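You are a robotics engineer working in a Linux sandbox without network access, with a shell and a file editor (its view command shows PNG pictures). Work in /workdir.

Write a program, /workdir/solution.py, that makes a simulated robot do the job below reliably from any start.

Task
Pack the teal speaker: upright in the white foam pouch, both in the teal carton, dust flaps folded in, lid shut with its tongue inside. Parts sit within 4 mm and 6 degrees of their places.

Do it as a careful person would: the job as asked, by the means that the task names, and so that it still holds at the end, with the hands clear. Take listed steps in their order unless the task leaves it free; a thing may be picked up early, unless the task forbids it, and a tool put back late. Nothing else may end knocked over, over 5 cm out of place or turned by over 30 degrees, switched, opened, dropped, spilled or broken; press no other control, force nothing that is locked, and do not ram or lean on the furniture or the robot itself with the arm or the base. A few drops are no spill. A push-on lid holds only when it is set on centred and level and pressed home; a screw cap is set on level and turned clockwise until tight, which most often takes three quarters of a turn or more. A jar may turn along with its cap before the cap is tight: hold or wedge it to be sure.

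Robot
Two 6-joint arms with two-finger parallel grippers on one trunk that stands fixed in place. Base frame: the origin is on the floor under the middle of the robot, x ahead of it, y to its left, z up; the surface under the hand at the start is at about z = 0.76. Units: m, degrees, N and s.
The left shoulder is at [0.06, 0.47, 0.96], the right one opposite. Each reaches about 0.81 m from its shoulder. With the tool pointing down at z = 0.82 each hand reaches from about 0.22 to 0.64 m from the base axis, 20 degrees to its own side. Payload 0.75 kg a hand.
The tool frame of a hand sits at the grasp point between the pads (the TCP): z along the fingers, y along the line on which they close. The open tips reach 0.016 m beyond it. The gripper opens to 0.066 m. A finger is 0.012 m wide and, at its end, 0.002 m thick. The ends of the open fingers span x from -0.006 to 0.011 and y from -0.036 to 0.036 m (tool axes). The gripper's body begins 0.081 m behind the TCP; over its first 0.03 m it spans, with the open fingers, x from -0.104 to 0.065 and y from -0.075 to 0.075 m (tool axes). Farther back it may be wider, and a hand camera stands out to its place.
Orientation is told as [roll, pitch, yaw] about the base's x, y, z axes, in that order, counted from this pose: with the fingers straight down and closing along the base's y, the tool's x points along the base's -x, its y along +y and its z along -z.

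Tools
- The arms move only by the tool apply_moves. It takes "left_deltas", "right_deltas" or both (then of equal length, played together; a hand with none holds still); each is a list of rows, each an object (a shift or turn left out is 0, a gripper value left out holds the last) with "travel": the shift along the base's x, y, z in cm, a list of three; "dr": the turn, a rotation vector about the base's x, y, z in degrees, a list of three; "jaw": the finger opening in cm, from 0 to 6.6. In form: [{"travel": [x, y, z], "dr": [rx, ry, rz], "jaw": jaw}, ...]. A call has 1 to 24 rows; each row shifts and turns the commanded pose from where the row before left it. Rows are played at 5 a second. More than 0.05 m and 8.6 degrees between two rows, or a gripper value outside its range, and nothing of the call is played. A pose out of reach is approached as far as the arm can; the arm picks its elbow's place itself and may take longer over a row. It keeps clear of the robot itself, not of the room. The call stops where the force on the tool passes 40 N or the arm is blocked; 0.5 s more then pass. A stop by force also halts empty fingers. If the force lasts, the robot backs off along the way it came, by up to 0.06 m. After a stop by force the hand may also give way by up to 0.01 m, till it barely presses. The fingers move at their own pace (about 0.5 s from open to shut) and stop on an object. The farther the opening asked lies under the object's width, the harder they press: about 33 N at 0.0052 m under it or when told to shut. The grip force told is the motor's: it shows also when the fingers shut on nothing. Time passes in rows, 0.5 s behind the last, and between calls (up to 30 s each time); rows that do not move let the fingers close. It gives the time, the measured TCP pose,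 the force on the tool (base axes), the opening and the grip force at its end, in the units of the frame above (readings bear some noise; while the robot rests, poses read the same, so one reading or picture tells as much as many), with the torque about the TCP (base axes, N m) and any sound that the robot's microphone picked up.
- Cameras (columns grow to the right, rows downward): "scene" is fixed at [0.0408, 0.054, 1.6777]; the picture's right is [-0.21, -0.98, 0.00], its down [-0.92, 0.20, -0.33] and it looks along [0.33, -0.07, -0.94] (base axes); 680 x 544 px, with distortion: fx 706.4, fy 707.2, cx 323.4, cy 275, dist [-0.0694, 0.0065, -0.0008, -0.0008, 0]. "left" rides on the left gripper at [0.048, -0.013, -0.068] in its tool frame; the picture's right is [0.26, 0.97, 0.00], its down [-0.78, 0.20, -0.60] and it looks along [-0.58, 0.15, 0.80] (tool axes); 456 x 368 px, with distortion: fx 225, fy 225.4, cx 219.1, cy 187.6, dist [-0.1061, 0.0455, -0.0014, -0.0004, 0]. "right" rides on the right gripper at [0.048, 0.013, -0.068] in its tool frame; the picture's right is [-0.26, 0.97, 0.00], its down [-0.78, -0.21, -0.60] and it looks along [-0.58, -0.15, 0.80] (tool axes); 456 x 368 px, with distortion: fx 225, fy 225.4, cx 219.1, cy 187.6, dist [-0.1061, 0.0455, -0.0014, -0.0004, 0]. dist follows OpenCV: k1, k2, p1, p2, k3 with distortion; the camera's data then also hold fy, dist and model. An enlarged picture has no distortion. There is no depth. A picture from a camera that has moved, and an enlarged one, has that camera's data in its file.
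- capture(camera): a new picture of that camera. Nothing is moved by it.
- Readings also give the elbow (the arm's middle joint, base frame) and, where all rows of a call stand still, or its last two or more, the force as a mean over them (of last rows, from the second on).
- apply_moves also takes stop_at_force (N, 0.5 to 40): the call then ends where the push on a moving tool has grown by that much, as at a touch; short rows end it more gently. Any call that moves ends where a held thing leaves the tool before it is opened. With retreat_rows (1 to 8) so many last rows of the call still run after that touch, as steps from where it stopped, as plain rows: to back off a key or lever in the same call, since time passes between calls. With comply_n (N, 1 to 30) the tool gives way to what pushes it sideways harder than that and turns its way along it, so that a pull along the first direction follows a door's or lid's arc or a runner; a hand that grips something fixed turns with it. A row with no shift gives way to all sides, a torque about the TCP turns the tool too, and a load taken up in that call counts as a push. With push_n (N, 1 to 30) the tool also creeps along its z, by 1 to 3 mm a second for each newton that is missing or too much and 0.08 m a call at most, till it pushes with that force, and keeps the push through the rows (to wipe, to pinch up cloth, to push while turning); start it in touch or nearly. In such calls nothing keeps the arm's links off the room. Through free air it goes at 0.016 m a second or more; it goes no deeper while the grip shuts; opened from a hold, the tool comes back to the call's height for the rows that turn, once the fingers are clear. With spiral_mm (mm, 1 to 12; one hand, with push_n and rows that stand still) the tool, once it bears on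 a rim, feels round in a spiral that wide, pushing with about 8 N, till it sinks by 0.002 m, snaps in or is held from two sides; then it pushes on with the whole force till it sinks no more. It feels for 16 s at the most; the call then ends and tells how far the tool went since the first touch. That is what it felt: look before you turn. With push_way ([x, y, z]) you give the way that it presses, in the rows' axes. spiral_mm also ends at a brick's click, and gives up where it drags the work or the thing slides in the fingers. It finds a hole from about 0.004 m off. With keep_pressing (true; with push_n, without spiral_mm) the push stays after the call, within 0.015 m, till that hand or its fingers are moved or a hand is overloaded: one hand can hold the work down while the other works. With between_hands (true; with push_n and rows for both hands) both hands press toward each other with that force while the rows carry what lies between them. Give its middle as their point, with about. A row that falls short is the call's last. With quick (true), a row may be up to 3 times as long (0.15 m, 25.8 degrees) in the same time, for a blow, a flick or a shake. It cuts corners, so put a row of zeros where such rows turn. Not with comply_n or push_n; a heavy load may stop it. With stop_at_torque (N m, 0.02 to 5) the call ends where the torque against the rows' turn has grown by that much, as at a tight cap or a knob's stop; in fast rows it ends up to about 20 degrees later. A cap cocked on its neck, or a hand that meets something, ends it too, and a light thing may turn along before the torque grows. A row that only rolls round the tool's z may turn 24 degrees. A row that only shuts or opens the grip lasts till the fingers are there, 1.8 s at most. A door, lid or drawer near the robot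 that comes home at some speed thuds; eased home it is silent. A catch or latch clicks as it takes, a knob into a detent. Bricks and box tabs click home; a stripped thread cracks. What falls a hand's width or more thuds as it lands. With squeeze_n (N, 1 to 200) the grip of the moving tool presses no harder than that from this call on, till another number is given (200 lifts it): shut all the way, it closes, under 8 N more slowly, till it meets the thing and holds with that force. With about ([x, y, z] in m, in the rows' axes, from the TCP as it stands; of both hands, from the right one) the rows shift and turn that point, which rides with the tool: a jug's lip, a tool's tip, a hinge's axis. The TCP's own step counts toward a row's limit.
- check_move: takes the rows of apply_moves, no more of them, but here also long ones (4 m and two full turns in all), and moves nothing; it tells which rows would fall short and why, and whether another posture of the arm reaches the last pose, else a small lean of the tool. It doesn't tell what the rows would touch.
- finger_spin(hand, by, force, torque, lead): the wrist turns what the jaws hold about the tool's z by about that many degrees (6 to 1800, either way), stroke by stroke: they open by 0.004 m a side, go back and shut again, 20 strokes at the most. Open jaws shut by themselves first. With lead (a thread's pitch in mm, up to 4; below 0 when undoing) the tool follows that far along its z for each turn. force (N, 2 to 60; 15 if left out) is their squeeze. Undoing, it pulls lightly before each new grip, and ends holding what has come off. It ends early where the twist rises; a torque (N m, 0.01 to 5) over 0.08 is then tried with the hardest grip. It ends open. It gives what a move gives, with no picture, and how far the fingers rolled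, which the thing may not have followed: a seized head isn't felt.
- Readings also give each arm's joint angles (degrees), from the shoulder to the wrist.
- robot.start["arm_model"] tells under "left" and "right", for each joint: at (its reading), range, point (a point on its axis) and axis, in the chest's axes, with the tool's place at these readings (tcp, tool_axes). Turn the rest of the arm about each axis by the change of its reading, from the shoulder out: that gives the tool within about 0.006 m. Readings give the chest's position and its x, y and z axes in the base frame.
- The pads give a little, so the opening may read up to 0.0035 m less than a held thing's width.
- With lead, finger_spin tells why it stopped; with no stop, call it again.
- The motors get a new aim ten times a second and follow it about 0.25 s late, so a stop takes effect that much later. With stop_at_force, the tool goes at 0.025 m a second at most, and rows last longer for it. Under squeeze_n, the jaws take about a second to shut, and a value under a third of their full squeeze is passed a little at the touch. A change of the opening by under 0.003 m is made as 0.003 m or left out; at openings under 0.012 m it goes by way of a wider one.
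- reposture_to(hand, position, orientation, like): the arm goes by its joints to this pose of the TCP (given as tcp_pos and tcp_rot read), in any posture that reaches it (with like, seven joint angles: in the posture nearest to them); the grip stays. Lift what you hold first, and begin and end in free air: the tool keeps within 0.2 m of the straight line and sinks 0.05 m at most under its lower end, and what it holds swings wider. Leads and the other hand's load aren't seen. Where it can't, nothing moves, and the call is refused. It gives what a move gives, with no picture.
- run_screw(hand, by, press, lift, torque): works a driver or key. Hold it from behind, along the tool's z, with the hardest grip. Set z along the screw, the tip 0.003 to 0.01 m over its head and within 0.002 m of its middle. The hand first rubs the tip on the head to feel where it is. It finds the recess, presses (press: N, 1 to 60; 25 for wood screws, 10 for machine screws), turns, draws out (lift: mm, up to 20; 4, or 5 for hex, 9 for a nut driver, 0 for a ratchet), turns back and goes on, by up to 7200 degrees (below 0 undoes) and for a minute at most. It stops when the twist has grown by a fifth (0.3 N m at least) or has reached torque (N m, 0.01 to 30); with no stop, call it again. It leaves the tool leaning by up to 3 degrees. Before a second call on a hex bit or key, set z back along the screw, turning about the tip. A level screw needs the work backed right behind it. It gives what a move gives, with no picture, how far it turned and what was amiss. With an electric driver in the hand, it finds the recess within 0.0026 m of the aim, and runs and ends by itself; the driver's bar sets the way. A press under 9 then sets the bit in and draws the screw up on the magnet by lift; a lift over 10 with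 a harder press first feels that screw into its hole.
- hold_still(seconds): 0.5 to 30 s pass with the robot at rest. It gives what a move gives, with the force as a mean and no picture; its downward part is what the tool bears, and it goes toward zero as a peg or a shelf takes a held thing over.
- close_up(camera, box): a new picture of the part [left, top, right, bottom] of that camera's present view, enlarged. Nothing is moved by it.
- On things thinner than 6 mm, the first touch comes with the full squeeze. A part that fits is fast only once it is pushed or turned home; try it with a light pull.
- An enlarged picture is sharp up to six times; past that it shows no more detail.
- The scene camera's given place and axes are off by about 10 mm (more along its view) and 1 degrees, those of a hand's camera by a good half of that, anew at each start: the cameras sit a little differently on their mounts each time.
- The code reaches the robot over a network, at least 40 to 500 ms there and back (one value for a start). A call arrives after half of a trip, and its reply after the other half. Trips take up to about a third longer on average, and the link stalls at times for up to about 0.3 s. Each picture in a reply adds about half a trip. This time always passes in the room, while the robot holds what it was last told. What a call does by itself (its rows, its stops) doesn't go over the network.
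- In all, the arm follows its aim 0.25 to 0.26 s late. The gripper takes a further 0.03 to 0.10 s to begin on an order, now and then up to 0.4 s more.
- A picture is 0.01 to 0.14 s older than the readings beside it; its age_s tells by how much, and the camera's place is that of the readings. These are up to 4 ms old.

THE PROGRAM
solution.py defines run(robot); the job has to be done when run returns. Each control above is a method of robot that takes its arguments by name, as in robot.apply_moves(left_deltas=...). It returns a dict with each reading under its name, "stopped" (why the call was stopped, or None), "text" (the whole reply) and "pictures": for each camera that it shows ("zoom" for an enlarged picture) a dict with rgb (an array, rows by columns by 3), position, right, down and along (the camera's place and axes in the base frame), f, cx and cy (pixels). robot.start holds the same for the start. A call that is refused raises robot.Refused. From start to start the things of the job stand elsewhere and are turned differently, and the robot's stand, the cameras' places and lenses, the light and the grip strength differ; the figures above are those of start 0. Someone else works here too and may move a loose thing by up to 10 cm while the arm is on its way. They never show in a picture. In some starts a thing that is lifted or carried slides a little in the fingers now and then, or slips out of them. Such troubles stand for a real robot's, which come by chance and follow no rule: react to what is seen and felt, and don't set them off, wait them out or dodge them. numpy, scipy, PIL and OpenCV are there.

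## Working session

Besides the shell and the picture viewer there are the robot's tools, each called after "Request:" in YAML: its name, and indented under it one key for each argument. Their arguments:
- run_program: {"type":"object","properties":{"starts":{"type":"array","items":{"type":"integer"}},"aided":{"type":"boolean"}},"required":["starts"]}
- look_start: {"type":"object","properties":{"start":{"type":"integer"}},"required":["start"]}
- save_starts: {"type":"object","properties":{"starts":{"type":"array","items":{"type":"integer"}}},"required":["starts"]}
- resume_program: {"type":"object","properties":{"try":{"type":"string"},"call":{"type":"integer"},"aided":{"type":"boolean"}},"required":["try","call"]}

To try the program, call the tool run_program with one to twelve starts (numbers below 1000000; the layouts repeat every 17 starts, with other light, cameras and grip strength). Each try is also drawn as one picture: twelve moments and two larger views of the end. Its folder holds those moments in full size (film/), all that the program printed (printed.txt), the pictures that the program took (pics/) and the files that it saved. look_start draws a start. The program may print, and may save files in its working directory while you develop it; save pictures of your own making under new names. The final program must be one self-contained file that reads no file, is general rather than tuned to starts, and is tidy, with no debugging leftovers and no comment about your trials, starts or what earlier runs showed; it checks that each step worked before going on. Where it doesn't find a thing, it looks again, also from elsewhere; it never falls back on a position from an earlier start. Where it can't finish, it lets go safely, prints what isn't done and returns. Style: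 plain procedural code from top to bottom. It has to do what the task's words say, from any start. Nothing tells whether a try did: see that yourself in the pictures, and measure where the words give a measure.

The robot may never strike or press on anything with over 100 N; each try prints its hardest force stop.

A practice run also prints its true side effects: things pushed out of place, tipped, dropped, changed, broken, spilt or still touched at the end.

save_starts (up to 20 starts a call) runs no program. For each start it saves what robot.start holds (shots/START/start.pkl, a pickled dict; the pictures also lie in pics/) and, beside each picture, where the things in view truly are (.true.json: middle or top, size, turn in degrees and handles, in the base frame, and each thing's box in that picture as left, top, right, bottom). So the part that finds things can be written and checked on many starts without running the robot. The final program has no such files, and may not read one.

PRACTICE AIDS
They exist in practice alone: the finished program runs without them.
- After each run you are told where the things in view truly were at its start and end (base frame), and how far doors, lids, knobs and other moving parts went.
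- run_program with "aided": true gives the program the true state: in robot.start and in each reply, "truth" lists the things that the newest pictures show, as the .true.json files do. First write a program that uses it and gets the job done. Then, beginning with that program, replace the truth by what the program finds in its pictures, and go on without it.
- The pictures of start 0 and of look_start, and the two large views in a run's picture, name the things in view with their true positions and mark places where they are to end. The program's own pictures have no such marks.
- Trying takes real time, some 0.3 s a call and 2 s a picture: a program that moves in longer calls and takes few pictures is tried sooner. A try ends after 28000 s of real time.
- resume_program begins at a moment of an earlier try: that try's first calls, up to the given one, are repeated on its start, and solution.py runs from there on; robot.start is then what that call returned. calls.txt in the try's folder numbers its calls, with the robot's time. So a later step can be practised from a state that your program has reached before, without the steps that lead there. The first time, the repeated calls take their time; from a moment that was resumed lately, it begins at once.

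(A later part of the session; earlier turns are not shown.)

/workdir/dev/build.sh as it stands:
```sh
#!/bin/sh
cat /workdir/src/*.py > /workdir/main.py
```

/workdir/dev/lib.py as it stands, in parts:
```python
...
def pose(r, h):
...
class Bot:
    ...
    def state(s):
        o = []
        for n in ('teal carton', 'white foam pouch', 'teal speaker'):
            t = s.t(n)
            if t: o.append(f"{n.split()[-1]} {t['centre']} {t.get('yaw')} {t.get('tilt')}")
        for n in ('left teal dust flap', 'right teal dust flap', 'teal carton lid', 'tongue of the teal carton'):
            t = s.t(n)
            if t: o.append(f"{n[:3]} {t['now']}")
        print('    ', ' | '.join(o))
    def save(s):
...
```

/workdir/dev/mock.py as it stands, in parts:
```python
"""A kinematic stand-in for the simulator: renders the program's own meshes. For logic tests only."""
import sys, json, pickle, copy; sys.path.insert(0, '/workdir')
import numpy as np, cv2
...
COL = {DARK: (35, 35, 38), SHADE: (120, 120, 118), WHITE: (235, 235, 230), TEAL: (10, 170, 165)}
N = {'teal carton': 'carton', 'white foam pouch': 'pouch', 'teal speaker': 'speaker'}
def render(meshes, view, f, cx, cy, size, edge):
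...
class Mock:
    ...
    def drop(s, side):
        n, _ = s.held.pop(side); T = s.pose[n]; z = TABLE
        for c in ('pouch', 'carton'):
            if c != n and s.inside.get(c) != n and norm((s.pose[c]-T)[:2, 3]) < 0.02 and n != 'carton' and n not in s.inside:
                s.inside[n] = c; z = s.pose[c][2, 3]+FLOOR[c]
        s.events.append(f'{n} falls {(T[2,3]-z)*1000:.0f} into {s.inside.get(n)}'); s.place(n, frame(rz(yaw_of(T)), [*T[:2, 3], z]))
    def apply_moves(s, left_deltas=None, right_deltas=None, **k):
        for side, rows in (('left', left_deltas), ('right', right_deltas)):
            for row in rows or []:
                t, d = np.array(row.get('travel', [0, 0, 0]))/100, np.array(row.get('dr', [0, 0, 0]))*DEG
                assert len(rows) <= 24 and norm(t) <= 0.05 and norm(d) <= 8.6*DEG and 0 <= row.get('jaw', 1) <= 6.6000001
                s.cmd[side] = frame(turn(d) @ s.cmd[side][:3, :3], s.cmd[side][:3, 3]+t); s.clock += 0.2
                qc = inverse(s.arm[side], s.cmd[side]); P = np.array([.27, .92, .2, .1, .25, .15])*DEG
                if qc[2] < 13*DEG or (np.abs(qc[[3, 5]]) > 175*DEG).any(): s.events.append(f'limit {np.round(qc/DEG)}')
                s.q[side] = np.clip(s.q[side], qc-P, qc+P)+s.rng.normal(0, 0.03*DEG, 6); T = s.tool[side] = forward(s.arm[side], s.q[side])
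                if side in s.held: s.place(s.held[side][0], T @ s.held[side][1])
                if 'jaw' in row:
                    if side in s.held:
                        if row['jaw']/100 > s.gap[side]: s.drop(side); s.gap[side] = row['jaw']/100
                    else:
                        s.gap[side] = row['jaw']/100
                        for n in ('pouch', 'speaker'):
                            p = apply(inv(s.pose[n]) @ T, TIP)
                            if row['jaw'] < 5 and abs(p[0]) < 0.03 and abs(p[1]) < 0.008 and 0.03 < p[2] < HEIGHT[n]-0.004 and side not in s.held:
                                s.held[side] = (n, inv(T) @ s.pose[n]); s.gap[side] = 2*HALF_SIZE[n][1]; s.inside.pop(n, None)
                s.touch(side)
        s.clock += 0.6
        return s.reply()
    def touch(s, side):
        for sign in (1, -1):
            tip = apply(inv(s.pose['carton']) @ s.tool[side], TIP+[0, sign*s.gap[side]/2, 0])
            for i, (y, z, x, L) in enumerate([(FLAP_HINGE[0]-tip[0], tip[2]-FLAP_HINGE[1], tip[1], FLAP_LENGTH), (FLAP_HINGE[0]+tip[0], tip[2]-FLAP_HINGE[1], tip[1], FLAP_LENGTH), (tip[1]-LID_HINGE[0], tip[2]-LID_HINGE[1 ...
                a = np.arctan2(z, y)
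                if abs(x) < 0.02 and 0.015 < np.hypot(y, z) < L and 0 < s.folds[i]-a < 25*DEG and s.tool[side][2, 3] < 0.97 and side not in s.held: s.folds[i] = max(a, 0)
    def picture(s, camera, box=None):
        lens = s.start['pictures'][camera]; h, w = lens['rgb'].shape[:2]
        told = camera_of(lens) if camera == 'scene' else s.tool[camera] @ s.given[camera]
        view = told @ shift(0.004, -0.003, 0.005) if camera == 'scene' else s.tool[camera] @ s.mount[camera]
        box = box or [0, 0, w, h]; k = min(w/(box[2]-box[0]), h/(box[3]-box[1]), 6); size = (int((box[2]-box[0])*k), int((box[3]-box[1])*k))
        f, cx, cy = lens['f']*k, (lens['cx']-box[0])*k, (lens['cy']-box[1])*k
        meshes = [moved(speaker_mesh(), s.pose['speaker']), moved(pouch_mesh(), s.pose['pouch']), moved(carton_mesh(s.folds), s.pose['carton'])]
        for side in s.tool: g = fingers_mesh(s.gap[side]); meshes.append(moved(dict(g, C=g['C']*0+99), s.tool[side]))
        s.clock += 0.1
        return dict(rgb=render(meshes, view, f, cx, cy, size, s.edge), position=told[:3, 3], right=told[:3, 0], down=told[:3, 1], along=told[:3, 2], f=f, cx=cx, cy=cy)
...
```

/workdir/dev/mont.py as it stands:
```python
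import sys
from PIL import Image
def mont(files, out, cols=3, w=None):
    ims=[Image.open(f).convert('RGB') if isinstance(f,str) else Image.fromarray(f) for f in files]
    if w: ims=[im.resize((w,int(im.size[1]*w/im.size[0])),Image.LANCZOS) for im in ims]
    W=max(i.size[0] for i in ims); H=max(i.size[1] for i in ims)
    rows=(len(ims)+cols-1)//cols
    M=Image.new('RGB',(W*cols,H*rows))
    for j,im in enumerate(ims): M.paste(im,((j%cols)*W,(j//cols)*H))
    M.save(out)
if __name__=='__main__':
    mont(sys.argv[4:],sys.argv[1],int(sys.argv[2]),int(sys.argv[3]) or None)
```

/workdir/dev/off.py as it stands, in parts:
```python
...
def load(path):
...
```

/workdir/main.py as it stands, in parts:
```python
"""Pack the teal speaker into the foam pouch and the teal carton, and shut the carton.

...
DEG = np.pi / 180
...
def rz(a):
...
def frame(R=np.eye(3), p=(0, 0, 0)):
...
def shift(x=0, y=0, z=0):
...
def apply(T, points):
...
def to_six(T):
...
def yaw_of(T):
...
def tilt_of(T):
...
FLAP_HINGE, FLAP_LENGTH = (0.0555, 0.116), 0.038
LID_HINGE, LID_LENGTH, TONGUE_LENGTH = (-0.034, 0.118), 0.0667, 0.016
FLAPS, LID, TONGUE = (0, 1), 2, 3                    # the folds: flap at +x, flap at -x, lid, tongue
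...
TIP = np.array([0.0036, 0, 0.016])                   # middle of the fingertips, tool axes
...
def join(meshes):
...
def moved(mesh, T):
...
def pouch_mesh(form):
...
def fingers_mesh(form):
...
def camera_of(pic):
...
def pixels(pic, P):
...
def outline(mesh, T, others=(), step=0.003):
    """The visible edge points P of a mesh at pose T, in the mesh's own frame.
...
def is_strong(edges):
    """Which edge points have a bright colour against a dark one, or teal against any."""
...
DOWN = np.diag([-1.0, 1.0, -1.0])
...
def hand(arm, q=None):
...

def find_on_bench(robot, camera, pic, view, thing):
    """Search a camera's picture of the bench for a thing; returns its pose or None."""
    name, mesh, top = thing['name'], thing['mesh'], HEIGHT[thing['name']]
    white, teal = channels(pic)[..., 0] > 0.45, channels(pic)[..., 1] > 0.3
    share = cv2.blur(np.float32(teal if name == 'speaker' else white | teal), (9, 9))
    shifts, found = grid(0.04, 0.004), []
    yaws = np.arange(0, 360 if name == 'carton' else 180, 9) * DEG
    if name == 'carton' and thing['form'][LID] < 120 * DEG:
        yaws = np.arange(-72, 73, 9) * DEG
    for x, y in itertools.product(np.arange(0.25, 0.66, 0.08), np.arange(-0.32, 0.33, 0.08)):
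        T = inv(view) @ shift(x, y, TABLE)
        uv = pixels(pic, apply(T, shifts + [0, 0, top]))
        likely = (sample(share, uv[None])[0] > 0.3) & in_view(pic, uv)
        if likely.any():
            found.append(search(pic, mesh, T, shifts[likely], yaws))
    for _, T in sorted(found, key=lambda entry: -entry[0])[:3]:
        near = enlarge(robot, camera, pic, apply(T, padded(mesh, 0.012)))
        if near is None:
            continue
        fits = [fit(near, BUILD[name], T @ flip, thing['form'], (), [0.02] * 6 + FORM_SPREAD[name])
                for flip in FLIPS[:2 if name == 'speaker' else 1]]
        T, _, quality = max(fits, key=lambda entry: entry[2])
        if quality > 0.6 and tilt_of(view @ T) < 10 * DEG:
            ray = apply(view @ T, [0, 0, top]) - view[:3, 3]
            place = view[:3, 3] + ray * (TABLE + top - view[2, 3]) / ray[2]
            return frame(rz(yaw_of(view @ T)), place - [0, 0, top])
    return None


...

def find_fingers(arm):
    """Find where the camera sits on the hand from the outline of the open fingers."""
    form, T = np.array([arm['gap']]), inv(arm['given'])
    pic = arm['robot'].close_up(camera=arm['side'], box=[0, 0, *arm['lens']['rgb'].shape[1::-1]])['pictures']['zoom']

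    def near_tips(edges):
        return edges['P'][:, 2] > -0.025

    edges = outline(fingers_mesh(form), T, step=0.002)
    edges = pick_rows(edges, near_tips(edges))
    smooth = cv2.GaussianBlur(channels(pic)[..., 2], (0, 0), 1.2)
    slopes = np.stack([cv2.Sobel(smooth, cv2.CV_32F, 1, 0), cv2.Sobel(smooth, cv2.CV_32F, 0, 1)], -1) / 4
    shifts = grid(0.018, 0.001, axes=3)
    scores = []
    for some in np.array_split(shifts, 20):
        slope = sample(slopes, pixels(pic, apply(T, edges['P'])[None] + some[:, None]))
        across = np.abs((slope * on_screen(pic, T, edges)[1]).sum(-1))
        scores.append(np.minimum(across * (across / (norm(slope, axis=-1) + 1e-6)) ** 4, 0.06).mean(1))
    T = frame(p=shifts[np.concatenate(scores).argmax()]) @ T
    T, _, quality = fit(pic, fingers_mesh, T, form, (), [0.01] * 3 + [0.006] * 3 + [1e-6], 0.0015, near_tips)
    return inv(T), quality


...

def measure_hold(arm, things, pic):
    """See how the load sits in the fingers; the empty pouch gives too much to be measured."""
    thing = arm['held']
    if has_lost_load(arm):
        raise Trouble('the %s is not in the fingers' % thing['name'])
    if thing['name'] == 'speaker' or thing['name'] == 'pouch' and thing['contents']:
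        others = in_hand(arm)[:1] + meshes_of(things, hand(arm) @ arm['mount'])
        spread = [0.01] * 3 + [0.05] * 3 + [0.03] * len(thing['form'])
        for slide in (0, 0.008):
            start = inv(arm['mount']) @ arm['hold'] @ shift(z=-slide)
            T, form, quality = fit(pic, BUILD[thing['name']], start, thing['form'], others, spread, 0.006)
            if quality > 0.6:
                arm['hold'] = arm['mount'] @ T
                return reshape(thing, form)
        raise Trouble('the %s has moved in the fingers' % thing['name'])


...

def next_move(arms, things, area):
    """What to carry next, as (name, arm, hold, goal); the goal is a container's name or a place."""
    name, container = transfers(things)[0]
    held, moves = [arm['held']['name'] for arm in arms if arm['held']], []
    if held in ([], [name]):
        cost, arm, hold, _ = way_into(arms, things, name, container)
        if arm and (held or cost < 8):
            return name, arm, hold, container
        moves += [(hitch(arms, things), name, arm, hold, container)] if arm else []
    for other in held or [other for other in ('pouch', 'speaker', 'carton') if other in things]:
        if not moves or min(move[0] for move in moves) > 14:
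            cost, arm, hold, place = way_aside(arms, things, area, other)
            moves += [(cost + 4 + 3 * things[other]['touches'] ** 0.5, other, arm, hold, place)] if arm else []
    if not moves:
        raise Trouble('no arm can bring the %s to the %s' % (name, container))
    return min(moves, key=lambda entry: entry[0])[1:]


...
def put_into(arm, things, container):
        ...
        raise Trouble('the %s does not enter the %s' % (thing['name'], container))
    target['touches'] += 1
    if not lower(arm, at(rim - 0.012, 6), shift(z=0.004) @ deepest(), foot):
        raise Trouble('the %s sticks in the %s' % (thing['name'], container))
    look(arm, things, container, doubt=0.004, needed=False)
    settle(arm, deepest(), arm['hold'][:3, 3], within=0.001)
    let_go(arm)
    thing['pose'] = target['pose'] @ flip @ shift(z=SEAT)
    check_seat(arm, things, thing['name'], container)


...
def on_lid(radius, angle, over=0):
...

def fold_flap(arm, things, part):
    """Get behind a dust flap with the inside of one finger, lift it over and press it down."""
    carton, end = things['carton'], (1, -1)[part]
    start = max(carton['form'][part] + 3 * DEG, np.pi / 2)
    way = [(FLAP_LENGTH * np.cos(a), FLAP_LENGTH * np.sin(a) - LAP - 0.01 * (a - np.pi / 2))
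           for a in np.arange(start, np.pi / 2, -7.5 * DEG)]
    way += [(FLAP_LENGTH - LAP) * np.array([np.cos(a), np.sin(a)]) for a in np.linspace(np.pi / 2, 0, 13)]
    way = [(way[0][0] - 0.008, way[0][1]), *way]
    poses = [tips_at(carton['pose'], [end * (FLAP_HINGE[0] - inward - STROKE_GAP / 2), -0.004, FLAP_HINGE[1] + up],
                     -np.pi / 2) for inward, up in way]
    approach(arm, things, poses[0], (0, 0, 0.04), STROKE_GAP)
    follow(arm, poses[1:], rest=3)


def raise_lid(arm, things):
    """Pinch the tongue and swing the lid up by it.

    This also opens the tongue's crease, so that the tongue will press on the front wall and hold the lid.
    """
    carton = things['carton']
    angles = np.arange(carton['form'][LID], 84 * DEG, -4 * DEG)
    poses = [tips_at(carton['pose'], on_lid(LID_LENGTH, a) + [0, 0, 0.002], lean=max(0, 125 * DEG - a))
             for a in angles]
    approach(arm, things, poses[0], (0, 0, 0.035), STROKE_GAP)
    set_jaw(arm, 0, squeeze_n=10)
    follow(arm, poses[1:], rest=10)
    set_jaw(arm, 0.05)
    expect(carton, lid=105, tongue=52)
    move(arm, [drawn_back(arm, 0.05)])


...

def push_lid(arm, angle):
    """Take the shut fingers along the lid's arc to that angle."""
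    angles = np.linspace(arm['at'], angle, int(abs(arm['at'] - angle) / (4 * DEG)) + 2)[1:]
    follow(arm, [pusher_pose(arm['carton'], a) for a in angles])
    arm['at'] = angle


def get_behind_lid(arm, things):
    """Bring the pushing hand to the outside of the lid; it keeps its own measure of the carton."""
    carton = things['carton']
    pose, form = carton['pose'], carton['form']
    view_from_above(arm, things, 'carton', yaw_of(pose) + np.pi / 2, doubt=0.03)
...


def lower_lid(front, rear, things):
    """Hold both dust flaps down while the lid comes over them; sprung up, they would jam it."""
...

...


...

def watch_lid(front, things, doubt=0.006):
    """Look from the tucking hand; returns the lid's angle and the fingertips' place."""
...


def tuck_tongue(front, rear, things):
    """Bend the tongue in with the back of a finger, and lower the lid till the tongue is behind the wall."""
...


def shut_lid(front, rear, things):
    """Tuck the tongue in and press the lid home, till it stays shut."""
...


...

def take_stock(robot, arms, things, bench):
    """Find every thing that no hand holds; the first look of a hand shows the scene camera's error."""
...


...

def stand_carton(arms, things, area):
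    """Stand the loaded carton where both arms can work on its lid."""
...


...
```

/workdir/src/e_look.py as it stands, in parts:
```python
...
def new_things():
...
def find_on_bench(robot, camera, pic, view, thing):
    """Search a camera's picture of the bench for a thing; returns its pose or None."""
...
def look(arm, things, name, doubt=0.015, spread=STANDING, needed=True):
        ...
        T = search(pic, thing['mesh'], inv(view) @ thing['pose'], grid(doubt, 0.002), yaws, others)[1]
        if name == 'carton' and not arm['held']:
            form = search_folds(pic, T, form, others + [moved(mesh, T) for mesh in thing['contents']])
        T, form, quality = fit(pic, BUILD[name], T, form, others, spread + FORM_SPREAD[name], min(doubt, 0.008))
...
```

```bash
cd /workdir && cat > dev/dbg.py <<'EOF'
"""Development wrapper: logs truth, calls and fit overlays of main.py."""
import sys, time, pickle, os; sys.path.insert(0, '/workdir')
import numpy as np, cv2
import main as m
from main import *
from PIL import Image
np.set_printoptions(precision=2, suppress=True, linewidth=200)
S = dict(truth={}, n=0, calls=0, out=open('dbg.txt', 'w'), t0=time.time(), fits=[])
NAMES = {'teal carton': 'carton', 'white foam pouch': 'pouch', 'teal speaker': 'speaker', 'left teal dust flap': 'f+', 'right teal dust flap': 'f-', 'teal carton lid': 'lid', 'tongue of the teal carton': 'tongue'}
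def log(*a):
    print(f"[{S['calls']}]", *a, file=S['out'], flush=True)
def note(r):
    for t in r.get('truth') or []:
        if t['name'] in NAMES: S['truth'][NAMES[t['name']]] = t
def state(only=None):
    o = []
    for n, t in sorted(S['truth'].items()):
        if only and n not in only: continue
        o.append(f"{n} {t['now']}" if 'now' in t else f"{n[:3]} {np.round(np.array(t['centre'])*1000).astype(int).tolist()} {t.get('yaw')} t{t.get('tilt')}")
    return ' '.join(o)
FOLDS = ('f+', 'f-', 'lid', 'tongue')
def true_pose(n):
    t = S['truth'][n]; return frame(rz(t['yaw']*DEG), [*t['centre'][:2], t['centre'][2]-t['size'][2]/2])
def six(T): x = to_six(T); return np.r_[x[:3]*1000, x[3:]/DEG]
class Proxy:
    def __init__(s, robot): s.r = robot; s.start = robot.start; s.Refused = robot.Refused; note(robot.start)
    def __getattr__(s, k):
        f = getattr(s.r, k)
        def call(**kw):
            r = f(**kw); S['calls'] += 1; note(r); S['clock'] = r.get('clock', S.get('clock', 0)); S['reply'] = r
            extra = [l for l in r['text'].split('\n') if l and not l.startswith(('left_', 'right_', 'chest', 'clock', 'taken', 'left joints', 'right joints', 'truth')) and 'times;' not in l]
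            if r.get('stopped') or extra: log('  !', k, r.get('stopped'), ' | '.join(extra)[:300])
            return r
        return call
def overlay(pic, mesh, T, others, q):
    img = pic['rgb'].copy()
    try: e = m.outline(mesh, T, others)
    except Exception: return
    for p, s in zip(pixels(pic, apply(T, e['P'])), is_strong(e)):
        if np.abs(p).max() < 3000: cv2.circle(img, tuple(np.round(p*16).astype(int)), 16, (255, 0, 0) if s else (0, 0, 255), -1, cv2.LINE_AA, 4)
    cv2.putText(img, f"{S['n']} c{S['calls']} q{q:.2f}", (4, 16), 0, 0.55, (255, 255, 0), 2)
    Image.fromarray(img).save(f"fit_{S['n']:03d}.jpg", quality=85); S['n'] += 1
_fit = m.fit
def fit(pic, build, T, form, others, *a, **k):
    U, f, q = _fit(pic, build, T, form, others, *a, **k); overlay(pic, build(f), U, others, q); S['q'] = q; S['form'] = f
    return U, f, q
m.fit = fit
def wrap(name, before=None, after=None):
    f = getattr(m, name)
    def g(*a, **k):
        x = before(*a, **k) if before else None
        try: r = f(*a, **k)
        except Trouble as e: log('FAIL', name, e, 'fit', S['n']-1, round(S.get('q', 0), 2)); raise
        if after: after(x, r, *a, **k)
        return r
    setattr(m, name, g); globals()[name] = g
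def clock(): return S.get('clock', 0)
def now(): return f't={clock()} real={time.time()-S["t0"]:.0f}'
def after_look(before, r, arm, things, name, *a, **k):
    if r[1] is None: return log('look', arm['side'][0], name, 'fit', S['n']-1, f"q{S['q']:.2f}", 'NONE')
    T = hand(arm) @ arm['mount'] @ r[1]
    log('look', arm['side'][0], name, 'fit', S['n']-1, f"q{S['q']:.2f}", 'change', six(inv(before) @ things[name]['pose'])[[0, 1, 2, 5]].round(1), 'tilt', (T[:2, 2]/DEG).round(1),
        *(('vs truth', ((things[name]['pose']-true_pose(name))[:3, 3]*1000).round(1)) if name in S['truth'] else ()),
        *(('folds', (things[name]['form']/DEG).round(1), state(FOLDS)) if name == 'carton' and not arm['held'] else ()))
wrap('look', lambda arm, things, name, *a, **k: things[name]['pose'], after_look)
wrap('find_fingers', None, lambda x, r, arm: log('fingers', arm['side'][0], f'q{r[1]:.2f}', six(inv(arm['given']) @ r[0])))
wrap('find_on_bench', None, lambda x, r, robot, camera, pic, view, thing: log('bench', camera, thing['name'], 'fit', S['n']-1, f"q{S.get('q', 0):.2f}", None if r is None else six(r)[[0, 1, 5]].round(), state([thing['name']])))
err = lambda arm, H, point: ((apply(hand(arm), point)-apply(H, point))*1000).round(1)
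def before_settle(arm, H, point, **k): S['settle'] = (H, point, [err(arm, H, point)])
def after_settle(x, r, arm, H, point, **k): log('  settle', *S.pop('settle')[2], 'turn', six(inv(H) @ hand(arm))[3:].round(1), 'elbow', round(arm['q'][2]/DEG))
wrap('settle', before_settle, after_settle)
wrap('drive', None, lambda x, r, arm, *a, **k: 'settle' in S and S['settle'][2].append(err(arm, *S['settle'][:2])))
wrap('set_jaw', None, lambda x, r, arm, gap, **k: log('  jaw', gap, k, arm['gap'], r.get(arm['side']+'_finger_force')))
wrap('lower', None, lambda x, r, arm, above, H, point: log('  lower', r, err(arm, H, point)))
wrap('measure_hold', lambda arm, *a: arm['hold'], lambda x, r, arm, *a: log('  hold', 'fit', S['n']-1, f"q{S['q']:.2f}", 'gap', arm['gap'], 'change', six(inv(x @ shift(z=0.08)) @ arm['hold'] @ shift(z=0.08)).round(1), 'tips', (apply(inv(arm['hold']), TIP)*1000).round(1)))
wrap('next_move', None, lambda x, r, *a: log('== move', r[0], r[1]['side'], 'pitch', round(tilt_of(frame(DOWN) @ r[2])/DEG), r[3] if isinstance(r[3], str) else six(r[3])[[0, 1, 5]].round(), now()))
wrap('check_seat', None, lambda x, r, arm, things, name, c: log('SEAT', name, f"q{S['q']:.2f}", six(things[c]['seat']).round(1), state(['speaker', 'pouch', 'carton'])))
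def checkpoint(tag):
    arms, things, bench = S['world']
    pickle.dump(([{k: v for k, v in arm.items() if k != 'robot'} for arm in arms], things, bench, S['truth']), open(f"ck_{S['calls']}.pkl", 'wb'))
    log('CK', tag, state(), now())
def restore(robot, run, call):
    arms, things, bench, truth = pickle.load(open(f'/workdir/runs/{run}/ck_{call}.pkl', 'rb'))
    S['calls'] = call; S['truth'] = truth; robot = Proxy(robot)
    for arm in arms: arm['robot'] = robot
    S['world'] = arms, things, bench
    return robot, arms, things, bench
wrap('take_stock', lambda robot, arms, things, bench: S.update(world=(arms, things, bench)), lambda x, r, *a: checkpoint('stock'))
for name in ('pick', 'carry', 'stand_carton', 'fold_flap', 'raise_lid', 'get_behind_lid', 'lower_lid', 'tuck_tongue', 'shut_lid'):
    wrap(name, None, lambda x, r, *a, name=name, **k: checkpoint(name))
wrap('watch_lid', None, lambda x, r, *a, **k: log('  watch lid', round(r[0]/DEG, 1), 'tips', (r[1]*1000).round(1)))
wrap('push_lid', None, lambda x, r, arm, angle: log('  push', round(angle/DEG, 1), 'tips', (apply(inv(arm['carton']) @ hand(arm), TIP)*1000).round(1), 'F', S['reply'].get(arm['side']+'_force')))
wrap('follow', None, lambda x, r, arm, poses, **k: log('  follow miss', err(arm, poses[-1], TIP), 'elbow', round(arm['q'][2]/DEG)))
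EOF
python3 - <<'EOF'
import re
s = open('/workdir/dev/mock.py').read()
s = s.replace("FLOOR[c]", "SEAT")
s = s.replace("moved(pouch_mesh(), s.pose['pouch'])", "moved(pouch_mesh([0.92 if any(h[0] == 'pouch' for h in s.held.values()) else 1]), s.pose['pouch'])")
s = s.replace("fingers_mesh(s.gap[side])", "fingers_mesh([s.gap[side]])")
s = s.replace("""                s.touch(side)
""", """                        p = apply(inv(s.pose['carton']) @ T, TIP)
                        if row['jaw'] < 0.3 and side not in s.held and abs(p[0]) < 0.03 and abs(p[1]-0.034) < 0.008 and 0.09 < p[2] < 0.112 and T[2, 2] < -0.9:
                            s.held[side] = ('carton', inv(T) @ s.pose['carton']); s.gap[side] = 0.001
                s.touch(side)
""")
a = s.index("    def touch(s, side):"); b = s.index("    def picture(")
s = s[:a] + '''    def touch(s, side):
        if side in s.held or s.tool[side][2, 3] > 0.99: return
        C = inv(s.pose['carton']) @ s.tool[side]; mid = apply(C, TIP)
        if side == 'left' and s.gap[side] < 0.002 and s.folds[LID] > 80*DEG and norm(mid - on_lid(LID_LENGTH, s.folds[LID])) < 0.016:
            a = np.arctan2(mid[2]-0.002-LID_HINGE[1], mid[1]-LID_HINGE[0]); s.folds[LID] = a; s.folds[TONGUE] = 52*DEG; s.pinch = True; return
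        if getattr(s, 'pinch', False) and side == 'left': s.pinch = False; s.folds[LID] = 105*DEG
        for sign in (1, -1):
            tip = apply(C, TIP+[0, sign*s.gap[side]/2, 0])
            for i, (y, z, x, L) in enumerate([(FLAP_HINGE[0]-tip[0], tip[2]-FLAP_HINGE[1], tip[1], FLAP_LENGTH), (FLAP_HINGE[0]+tip[0], tip[2]-FLAP_HINGE[1], tip[1], FLAP_LENGTH), (tip[1]-LID_HINGE[0], tip[2]-0.005-LID_HINGE[1], tip[0], LID_LENGTH)]):
                a = np.arctan2(z, y)
                if (i == 2) == (side == 'right') and abs(x) < 0.03 and 0.015 < np.hypot(y, z) < L and 0 < s.folds[i]-a < 45*DEG:
                    s.folds[i] = max(a, 42*DEG if i < 2 and s.gap[side] < 0.05 else 0)
                    if i == 2 and a < 12*DEG: s.folds[TONGUE] = 88*DEG
                    if i == 2: s.folds[:2] = np.minimum(s.folds[:2], s.folds[2]*0.3 if a < 50*DEG else 9)
''' + s[b:]
open('/workdir/dev/mock.py','w').write(s)
EOF
sh dev/build.sh; time python3 dev/mock.py 5 2>&1 | tail; cut -c1-220 /tmp/mock/dbg.txt | grep -v settle | head -120
```

```text
5 t=264 calls=169 ['speaker falls 23 into pouch', 'pouch falls -3 into None', 'pouch falls 40 into carton', 'carton falls -3 into None'] spe [-0.5, -0.3, 4.0, 0.3] pou [-1.0, 0.9, 4.0, -0.3] folds [ 0.  0.  0. 88.]
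[6] bench scene speaker fit 1 q0.62 [343. -42.  95.] spe [348, -42, 802] 95 t0
[7] bench scene pouch fit 2 q1.00 [ 476. -150.   88.] pou [481, -149, 805] -92 t0
[8] bench scene carton fit 3 q1.00 [393. 143.  32.] car [398, 143, 818] 32 t0
[9] fingers r q1.00 [ 4.01 -3.13  2.25  0.   -0.01  0.01]
[11] fingers r q1.00 [ 4.   -3.15  2.26 -0.01 -0.01 -0.  ]
[12] look r pouch fit 6 q1.00 change [ 1.  -4.8 -0.  -0. ] tilt [-0. -0.] vs truth [ 0. -0. -0.]
[14] fingers r q1.00 [ 4.01 -3.12  2.25  0.01 -0.01  0.01]
[15] look r pouch fit 8 q1.00 change [ 0.   0.1  0.  -0. ] tilt [-0. -0.] vs truth [-0.  0. -0.]
[17] look r pouch fit 9 q1.00 change [ 0.  -0.  -0.1  0. ] tilt [-0.  0.] vs truth [ 0.   0.  -0.1]
[19] look r pouch fit 10 q1.00 change [-0.1 -0.   0.  -0. ] tilt [-0. -0.] vs truth [ 0.  -0.  -0.1]
[21] look r pouch fit 11 q1.00 change [ 0.  0. -0.  0.] tilt [-0.  0.] vs truth [-0.   0.  -0.1]
[21] CK stock car [398, 143, 818] 32 t0 pou [481, -149, 805] -92 t0 spe [348, -42, 802] 95 t0 t=26.4 real=7
[21] == move speaker right pitch 10 pouch t=26.4 real=7
[23] look r speaker fit 12 q1.00 change [-0.5 -0.5 -0.1 -0.1] tilt [0. 0.] vs truth [-0.  -0.  -0.1]
[25] look r speaker fit 13 q1.00 change [-0.   0.  -0.1  0. ] tilt [0. 0.] vs truth [-0.1 -0.1 -0.2]
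[27]   lower True [ 0.1 -0.2 -0.3]
[28]   jaw 0 {'squeeze_n': 25} 0.052 None
[29] CK pick car [398, 143, 818] 32 t0 pou [481, -149, 805] -92 t0 spe [350, -39, 824] 95 t0 t=38.6 real=8
[32]   hold fit 14 q1.00 gap 0.052 change [ 0.2  0.6 -0.   0.1  0.   0.1] tips [-0.1 -0.7 67.7]
[32] look r pouch fit 15 q1.00 change [-0.1 -0.1 -0.1 -0. ] tilt [ 0. -0.] vs truth [ 0.1 -0.  -0.1]
[34]   hold fit 16 q1.00 gap 0.052 change [-0.  0.  0.  0. -0.  0.] tips [-0.1 -0.7 67.7]
[34] look r pouch fit 17 q0.00 NONE
[37]   lower True [0.8 0.1 1.5]
[38]   lower True [-1.6 -1.2 -1.1]
[39]   hold fit 18 q1.00 gap 0.052 change [-0.  0. -0.  0.  0. -0.] tips [-0.1 -0.7 67.7]
[39] look r pouch fit 19 q1.00 change [0.  0.4 0.  0. ] tilt [-0. -0.] vs truth [-0.3 -0.  -0.1]
[41]   jaw 0 {'squeeze_n': 3} 0.052 None
[42]   jaw 0.057 {} 0.057 None
[45] look r pouch fit 20 q1.00 change [ 0.  -0.3  0.  -0. ] tilt [0. 0.] vs truth [ 0.  0. -0.]
[45] SEAT speaker q1.00 [   0.5    0.3    3.9    0.    -0.  -179.7] car [398, 143, 818] 32 t0 pou [481, -149, 805] -92 t0 spe [481, -149, 806] -92 t0
[45] CK carry car [398, 143, 818] 32 t0 pou [481, -149, 805] -92 t0 spe [481, -149, 806] -92 t0 t=62.8 real=9
[45] == move pouch right pitch 0 [254. -30.  90.] t=62.8 real=9
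[47] look r pouch fit 22 q1.00 change [ 0.  0. -0.  0.] tilt [-0.  0.] vs truth [-0.  0. -0.]
[49] look r pouch fit 23 q1.00 change [0. 0. 0. 0.] tilt [-0.  0.] vs truth [-0.  0. -0.]
[51]   lower True [-0.1 -0.   0.3]
[52]   jaw 0 {'squeeze_n': 25} 0.062 None
[53] CK pick car [398, 143, 818] 32 t0 pou [484, -147, 826] -92 t1 spe [484, -146, 827] -92 t1 t=71.8 real=10
[55]   hold fit 24 q1.00 gap 0.062 change [ 0.2 -0.1  0.1 -0.  -0.   0.1] tips [ 0.   0.  77.6]
[57]   jaw 0 {'squeeze_n': 3} 0.062 None
[58]   jaw 0.066 {} 0.066 None
[61] look r pouch fit 25 q1.00 change [-1.3 -0.1 -0.1 -0.1] tilt [0. 0.] vs truth [-0.  -0.  -0.1]
[61] CK carry car [398, 143, 818] 32 t0 pou [253, -35, 805] -90 t0 spe [253, -34, 807] -90 t0 t=82.6 real=10
[61] == move pouch left pitch 0 carton t=82.6 real=10
[63] fingers l q1.00 [ 3.99 -3.13  2.27  0.    0.   -0.01]
[65] fingers l q1.00 [ 4.01 -3.16  2.29  0.   -0.    0.02]
[66] look l pouch fit 28 q1.00 change [-0.2 -0.7  0.1 -0. ] tilt [0. 0.] vs truth [ 0.6 -0.2 -0. ]
[68] fingers l q1.00 [ 4.01 -3.21  2.48  0.   -0.    0.03]
[69] look l pouch fit 30 q1.00 change [ 0.3  0.6  0.  -0.2] tilt [-0.  0.] vs truth [0.1 0.1 0. ]
[71] look l pouch fit 31 q1.00 change [-0.1  0.  -0.1  0.2] tilt [-0.  0.] vs truth [ 0.1  0.  -0.1]
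[73] look l pouch fit 32 q1.00 change [0.  0.1 0.  0. ] tilt [-0.  0.] vs truth [-0.   0.1 -0.1]
[75] look l pouch fit 33 q1.00 change [ 0.1 -0.1 -0.   0. ] tilt [0.1 0. ] vs truth [ 0.1  0.1 -0.1]
[77] look l pouch fit 34 q1.00 change [ 0.  0.  0. -0.] tilt [-0.  0.] vs truth [ 0.1  0.2 -0.1]
[79] look l pouch fit 35 q1.00 change [ 0.   0.1  0.  -0. ] tilt [-0.  0.] vs truth [ 0.   0.2 -0. ]
[81]   lower True [-0.8 -0.2 -0.7]
[82]   jaw 0 {'squeeze_n': 25} 0.062 None
[83] CK pick car [398, 143, 818] 32 t0 pou [254, -36, 824] -90 t0 spe [254, -36, 825] -90 t0 t=114.4 real=13
[86]   hold fit 36 q1.00 gap 0.062 change [ 0.5 -0.2 -0.4 -0.  -0.1  0.1] tips [-0.   0.8 76.2]
[86] look l carton fit 37 q1.00 change [-0.4 -0.9 -0.   0. ] tilt [ 0. -0.] vs truth [-0.2  0.3 -0. ]
[88]   hold fit 38 q1.00 gap 0.062 change [ 0.  -0.  -0.   0.1  0.  -0. ] tips [-0.   0.8 76.3]
[88] look l carton fit 39 q0.77 change [ 0.7 -0.1  0.  -0.1] tilt [0. 0.] vs truth [ 0.5  0.6 -0. ]
[91]   lower True [-0.8  1.2 -0.5]
[92]   lower True [-0.   1.  -0.8]
[93]   hold fit 40 q1.00 gap 0.062 change [-0. -0. -0.  0.  0. -0.] tips [-0.   0.8 76.3]
[93] look l carton fit 41 q1.00 change [-0.7 -0.1 -0.   0. ] tilt [0. 0.] vs truth [-0.1  0.1 -0. ]
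[95]   jaw 0 {'squeeze_n': 3} 0.062 None
[96]   jaw 0.066 {} 0.066 None
[99] look l carton fit 42 q0.98 change [ 0.1  0.   0.  -0. ] tilt [-0.1 -0.1] vs truth [ 0.   0.2 -0. ] folds [131.6 132.  143.  100. ] 
[99] SEAT pouch q1.00 [ -1.1   0.9   3.9   0.    0.  179.7] car [398, 143, 818] 32 t0 pou [397, 143, 809] 32 t0 spe [396, 143, 811] 32 t0
[99] CK carry car [398, 143, 818] 32 t0 pou [397, 143, 809] 32 t0 spe [396, 143, 811] 32 t0 t=136.2 real=15
[101] look l carton fit 44 q0.99 change [ 0.   0.  -0.1  0. ] tilt [-0.1 -0.1] vs truth [ 0.   0.2 -0.1] folds [131.5 132.1 143.4 100. ] 
[103] look l carton fit 45 q0.98 change [ 0.2 -0.  -0.  -0. ] tilt [-0.  0.] vs truth [ 0.3  0.3 -0.2] folds [131.7 132.1  65.9 100. ] 
[105]   lower True [0.5 0.4 0.5]
[106]   jaw 0 {'squeeze_n': 25} 0.001 None
[107] CK pick car [401, 141, 839] 32 t0 pou [400, 141, 829] 32 t0 spe [400, 141, 831] 32 t0 t=144.2 real=17
[109]   hold fit 45 q0.98 gap 0.001 change [-0. -0.  0.  0. -0. -0.] tips [  0.8  34.4 102.8]
[111]   jaw 0.02 {} 0.02 None
[114] look l carton fit 46 q0.98 change [-0.2 -0.1  0.   0.1] tilt [-0.  0.] vs truth [0.  0.1 0. ] folds [131.4 132.1 144.2 100. ] 
[114] CK carry car [347, 104, 818] 0 t0 pou [346, 105, 809] 0 t0 spe [345, 105, 811] 1 t0 t=152.8 real=18
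[117] look l carton fit 47 q0.99 change [-0.  -0.  -0.1 -0. ] tilt [-0.1 -0. ] vs truth [ 0.   0.1 -0.1] folds [131.3 132.  143.2 100. ] 
[117] CK stand_carton car [347, 104, 818] 0 t0 pou [346, 105, 809] 0 t0 spe [345, 105, 811] 1 t0 t=158.7 real=18
[120]   follow miss [-0.2  0.3  0. ] elbow 81
[120] CK fold_flap car [347, 104, 818] 0 t0 pou [346, 105, 809] 0 t0 spe [345, 105, 811] 1 t0 t=169.3 real=18
[123]   follow miss [ 0.1  0.7 -0.2] elbow 86
[123] CK fold_flap car [347, 104, 818] 0 t0 pou [346, 105, 809] 0 t0 spe [345, 105, 811] 1 t0 t=179.3 real=18
[126] look l carton fit 48 q1.00 change [-0.   0.   0.1 -0. ] tilt [-0. -0.] vs truth [-0.   0.1 -0. ] folds [ 17.5  37.1 143.  100. ] 
[129]   jaw 0 {'squeeze_n': 10} 0.0 None
[130]   follow miss [ 1.5  1.1 -1.4] elbow 103
[131]   jaw 0.05 {} 0.05 None
[132] CK raise_lid car [347, 104, 818] 0 t0 pou [346, 105, 809] 0 t0 spe [345, 105, 811] 1 t0 t=198.2 real=19
[134] look l carton fit 49 q0.99 change [-0.  -0.   0.1  0. ] tilt [-0. -0.] vs truth [-0.   0.1  0. ] folds [ 17.4  37.9 105.   52.1] 
[137] look r carton fit 50 q0.99 change [ 0.1 -0.1  0.1  0. ] tilt [-0. -0.] vs truth [0.  0.  0.1] folds [ 16.9  36.4 105.   52.2] 
[140] CK get_behind_lid car [347, 104, 818] 0 t0 pou [346, 105, 809] 0 t0 spe [345, 105, 811] 1 t0 t=213.2 real=21
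[145]   follow miss [-0.1  1.4  2. ] elbow 84
[145]   push 46.0 tips [ -0.1  -2.8 158. ] F [0, 0, 0]
[146] CK lower_lid car [347, 104, 818] 0 t0 pou [346, 105, 809] 0 t0 spe [345, 105, 811] 1 t0 t=230.2 real=21
[147]   follow miss [0.4 1.4 2.7] elbow 82
[147]   push 26.0 tips [  0.4   8.4 146.2] F [0, 0, 0]
[149] look l carton fit 51 q0.94 change [-0.2 -0.3 -0.3 -0.1] tilt [0.1 0.1] vs truth [-0.2 -0.2 -0.3] folds [ 5.   9.4 28.6 54.5] 
[149]   watch lid 28.6 tips [ -3.5  63.3 146.6]
[150]   follow miss [-0.7  0.3 -0.2] elbow 82
[150]   push 22.4 tips [ -0.7   8.8 140.7] F [0, 0, 0]
[154] look l carton fit 52 q0.94 change [0.4 0.3 0.2 0.2] tilt [-0.   0.1] vs truth [-0.2 -0.  -0.1] folds [ 5.   4.5 22.3 55.9] 
[154]   watch lid 22.3 tips [  2.3  30.5 124.9]
[155]   follow miss [0.7 1.5 3.2] elbow 81
[155]   push 5.0 tips [  0.8  14.9 130.4] F [0, 0, 0]
[156] look l carton fit 53 q0.88 change [-0.   0.1  0.   0. ] tilt [-0.1  0.1] vs truth [-0.2 -0.  -0.1] folds [ 9.   4.5  8.6 87.9] 
[156]   watch lid 8.6 tips [  2.3  30.5 124.9]
[157] CK tuck_tongue car [347, 104, 818] 0 t0 pou [346, 105, 809] 0 t0 spe [345, 105, 811] 1 t0 t=245.7 real=23
[158]   follow miss [ 0.4 -0.9 -0.7] elbow 81
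[158]   push -8.5 tips [  0.4  13.3 115.1] F [0, 0, 0]
[159]   follow miss [-0.1 -0.7 -3.8] elbow 82
[159]   push 22.4 tips [ -0.1   7.8 137.1] F [0, 0, 0]
[161] look l carton fit 54 q0.90 change [ 0.1  0.  -0.1 -0.1] tilt [0.  0.1] vs truth [ 0.1 -0.1 -0.2] folds [ 0.   0.   0.1 88.1] 
[161]   watch lid 0.1 tips [  0.2  57.2 136.9]
[161] CK shut_lid car [347, 104, 818] 0 t0 pou [346, 105, 809] 0 t0 spe [345, 105, 811] 1 t0 t=249.4 real=23
[163]   jaw 0.014 {} 0.014000000000000002 None
[165]   jaw 0.066 {'squeeze_n': 200} 0.066 None
[167]   jaw 0.014 {} 0.014000000000000002 None
[169]   jaw 0.066 {'squeeze_n': 200} 0.066 None
real	0m24.294s
user	0m31.863s
sys	0m0.541s
```

```bash
cd /workdir && python3 - <<'EOF'
s = open('src/e_look.py').read()
s = s.replace("if name == 'carton' and not arm['held']:\n            form = search_folds", "if name == 'carton' and needed and not arm['held']:\n            form = search_folds")
open('src/e_look.py','w').write(s)
EOF
sh dev/build.sh
cat > dev/sol_dbg.py <<'EOF'
import sys; sys.path.insert(0, '/workdir/dev')
import dbg
def run(robot):
    dbg.m.run(dbg.Proxy(robot))
    dbg.log('END', dbg.state(), dbg.now())
EOF
cp dev/sol_dbg.py solution.py
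cat > dev/find_test.py <<'EOF'
import sys, json, pickle, time; sys.path[:0] = ['/workdir', '/workdir/dev']
from off import *
N = {'teal carton': 'carton', 'white foam pouch': 'pouch', 'teal speaker': 'speaker'}
class R:
    def close_up(s, camera, box):
        p = s.pic; k = min(680/(box[2]-box[0]), 544/(box[3]-box[1]), 6); w, h = int((box[2]-box[0])*k), int((box[3]-box[1])*k)
        K = np.array([[p['f'], 0, p['cx']], [0, p['fy'], p['cy']], [0, 0, 1]]); K2 = np.array([[p['f']*k, 0, (p['cx']-box[0])*k], [0, p['f']*k, (p['cy']-box[1])*k], [0, 0, 1]])
        mx, my = cv2.initUndistortRectifyMap(K, np.array(p['dist']), None, K2, (w, h), cv2.CV_32FC1)
        return dict(pictures=dict(zoom=dict(rgb=cv2.remap(p['rgb'], mx, my, cv2.INTER_CUBIC), f=K2[0, 0], cx=K2[0, 2], cy=K2[1, 2])))
import main as m
_fit = m.fit; Q = []
def fit(*a, **k):
    r = _fit(*a, **k); Q.append(r[2]); return r
m.fit = fit
for s in range(17):
    r = R(); r.pic = pickle.load(open(f'/workdir/shots/{s}/start.pkl', 'rb'))['pictures']['scene']; things = new_things(); o = ''; t0 = time.time()
    for t in json.load(open(f'/workdir/shots/{s}/pics/000_scene.true.json'))['things']:
        if t['name'] in N:
            Q.clear(); P = m.find_on_bench(r, 'scene', r.pic, camera_of(r.pic), things[N[t['name']]])
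            o += f" {N[t['name']][:3]} q{np.round(Q, 2)} " + ('NONE' if P is None else f"{((P[:2, 3]-t['centre'][:2])*1000).round()} {(yaw_of(P)/DEG-t['yaw']+180) % 360-180:.0f}")
    print(s, o, f'{time.time()-t0:.1f}s')
EOF
python3 dev/find_test.py
```

```text
0  car q[0.94] [ 8. 22.] 0 pou q[0.47 0.42 0.14] NONE spe q[1.   0.58] [ 5. 22.] 1 8.8s
1  car q[0.93] [-19. -35.] 2 pou q[1.] [-14. -40.] 1 spe q[0.42 0.74] [ -8. -44.] -0 6.5s
2  car q[0.86] [-18.   1.] -0 pou q[0.98] [-15.  -3.] -0 spe q[0.23 0.57 0.31 0.58 0.14 0.07] NONE 5.7s
3  car q[0.88] [-3. -2.] -1 pou q[0.99] [-3. -6.] -0 spe q[0.7  0.62] [-4. -3.] -2 8.8s
4  car q[0.96] [10. -8.] 1 pou q[1.] [ 11. -10.] 0 spe q[0.82 0.52] [11. -9.] -1 5.5s
5  car q[0.87] [-5. -1.] -0 pou q[0.61] [-5. -3.] 180 spe q[0.38 0.23 0.4  0.24 0.11 0.07] NONE 7.6s
6  car q[0.18 0.18 0.42] NONE pou q[1.] [-2. -3.] 1 spe q[0.42 0.85] [-2. -6.] 2 6.6s
7  car q[0.86] [ 18. -16.] -1 pou q[0.15 0.12 0.17] NONE spe q[0.93 0.59] [ 18. -17.] -0 6.6s
8  car q[1.] [-8. -6.] 0 pou q[0.62] [239.  -8.] 137 spe q[0.48 0.81] [-7. -6.] 1 6.8s
9  car q[0.81] [14.  3.] -0 pou q[0.1  0.36 0.58] NONE spe q[0.34 0.1  0.1  0.08] NONE 6.5s
10  car q[0.72] [-7.  2.] 1 pou q[0.99] [-3.  2.] 180 spe q[0.31 0.43 0.41 0.34 0.14 0.14] NONE 7.7s
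11  car q[0.83] [-12.   6.] -1 pou q[1.] [-14.   7.] -1 spe q[0.67 0.39] [-14.  10.] -4 6.3s
12  car q[0.88] [-15.   2.] -1 pou q[0.84] [-16.   2.] 179 spe q[0.56 0.32 0.56 0.32 0.21 0.15] NONE 6.6s
13  car q[0.92] [-11.   9.] -1 pou q[1.] [-12.  12.] -1 spe q[0.68 0.88] [-14.  15.] -2 5.8s
14  car q[0.87] [-13.   4.] -1 pou q[0.98] [-15.   6.] 180 spe q[0.61 0.9 ] [-13.   4.] -0 7.2s
15  car q[0.91] [3. 8.] 0 pou q[0.42 0.12 0.23] NONE spe q[0.66 0.58] [3. 7.] -1 5.7s
16  car q[0.93] [-21. -15.] 1 pou q[0.97] [-18. -14.] -179 spe q[0.53 0.79] [-15. -13.] -1 7.3s
```

```bash
cd /workdir && python3 dev/mont.py /tmp/a.png 3 560 shots/{0,6,7,8,9,15}/pics/000_scene.png; grep -n "def find_in_scene" -A32 dev/main_old.py
```

```text
586:def find_in_scene(robot, pic, thing):
587-    """Search the bench for a thing in the scene camera's picture; returns its pose or None."""
588-    view, mesh, top = camera_of(pic), thing['mesh'], HEIGHT[thing['name']]
589-    white, teal = channels(pic)[..., 0] > 0.45, channels(pic)[..., 1] > 0.3
590-    share = cv2.blur(np.float32(teal if thing['name'] == 'speaker' else white | teal), (9, 9))
591-    shifts, found = grid(0.04, 0.004), []
592-    yaws = np.arange(0, 360 if thing['name'] == 'carton' else 180, 9) * DEG
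593-    for x, y in itertools.product(np.arange(0.25, 0.58, 0.08), np.arange(-0.32, 0.33, 0.08)):
594-        T = inv(view) @ shift(x, y, TABLE)
595-        uv = pixels(pic, apply(T, shifts + [0, 0, top]))
596-        likely = (sample(share, uv[None])[0] > 0.3) & in_view(pic, uv)
597-        if likely.any():
598-            found += search(pic, mesh, T, shifts[likely], yaws)[:1]
599-    for score, T in sorted(found, key=lambda entry: -entry[0])[:3]:
600-        near = enlarge(robot, 'scene', pic, apply(T, padded(mesh, 0.012)))
601-        flips = (0,) if thing['name'] == 'carton' else (0, np.pi)
602-        T, quality = max((fit(near, mesh, T @ frame(rz(flip)), (), (0.02, 0.02)) for flip in flips),
603-                         key=lambda entry: entry[1])
604-        if quality > 0.55 and tilt_of(view @ T) < 8 * DEG:
605-            ray = apply(view @ T, [0, 0, top]) - view[:3, 3]
606-            place = view[:3, 3] + ray * (TABLE + top - view[2, 3]) / ray[2]
607-            return frame(rz(yaw_of(view @ T)), place - [0, 0, top])
608-    return None
609-
610-
611-def work_area(pic, things):
612-    """The corners of the patch of bench from its near edge to the farthest of the things."""
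613-    feet = np.concatenate([apply(thing['pose'], rounded(*HALF_SIZE[name], 0, 0))
614-                           for name, thing in things.items() if thing['pose'] is not None])
615-    low, high = feet.min(0)[:2], feet.max(0)[:2]
616-    x, y = np.meshgrid(low[0] - np.arange(-0.02, 0.2, 0.002), np.arange(low[1] - 0.05, high[1] + 0.05, 0.004))
617-    points = apply(inv(camera_of(pic)), np.stack([x, y, np.full_like(x, TABLE)], -1))
618-    red = sample(cv2.GaussianBlur(np.float32(pic['rgb'][..., 0]), (0, 0), 0.8), pixels(pic, points))
```

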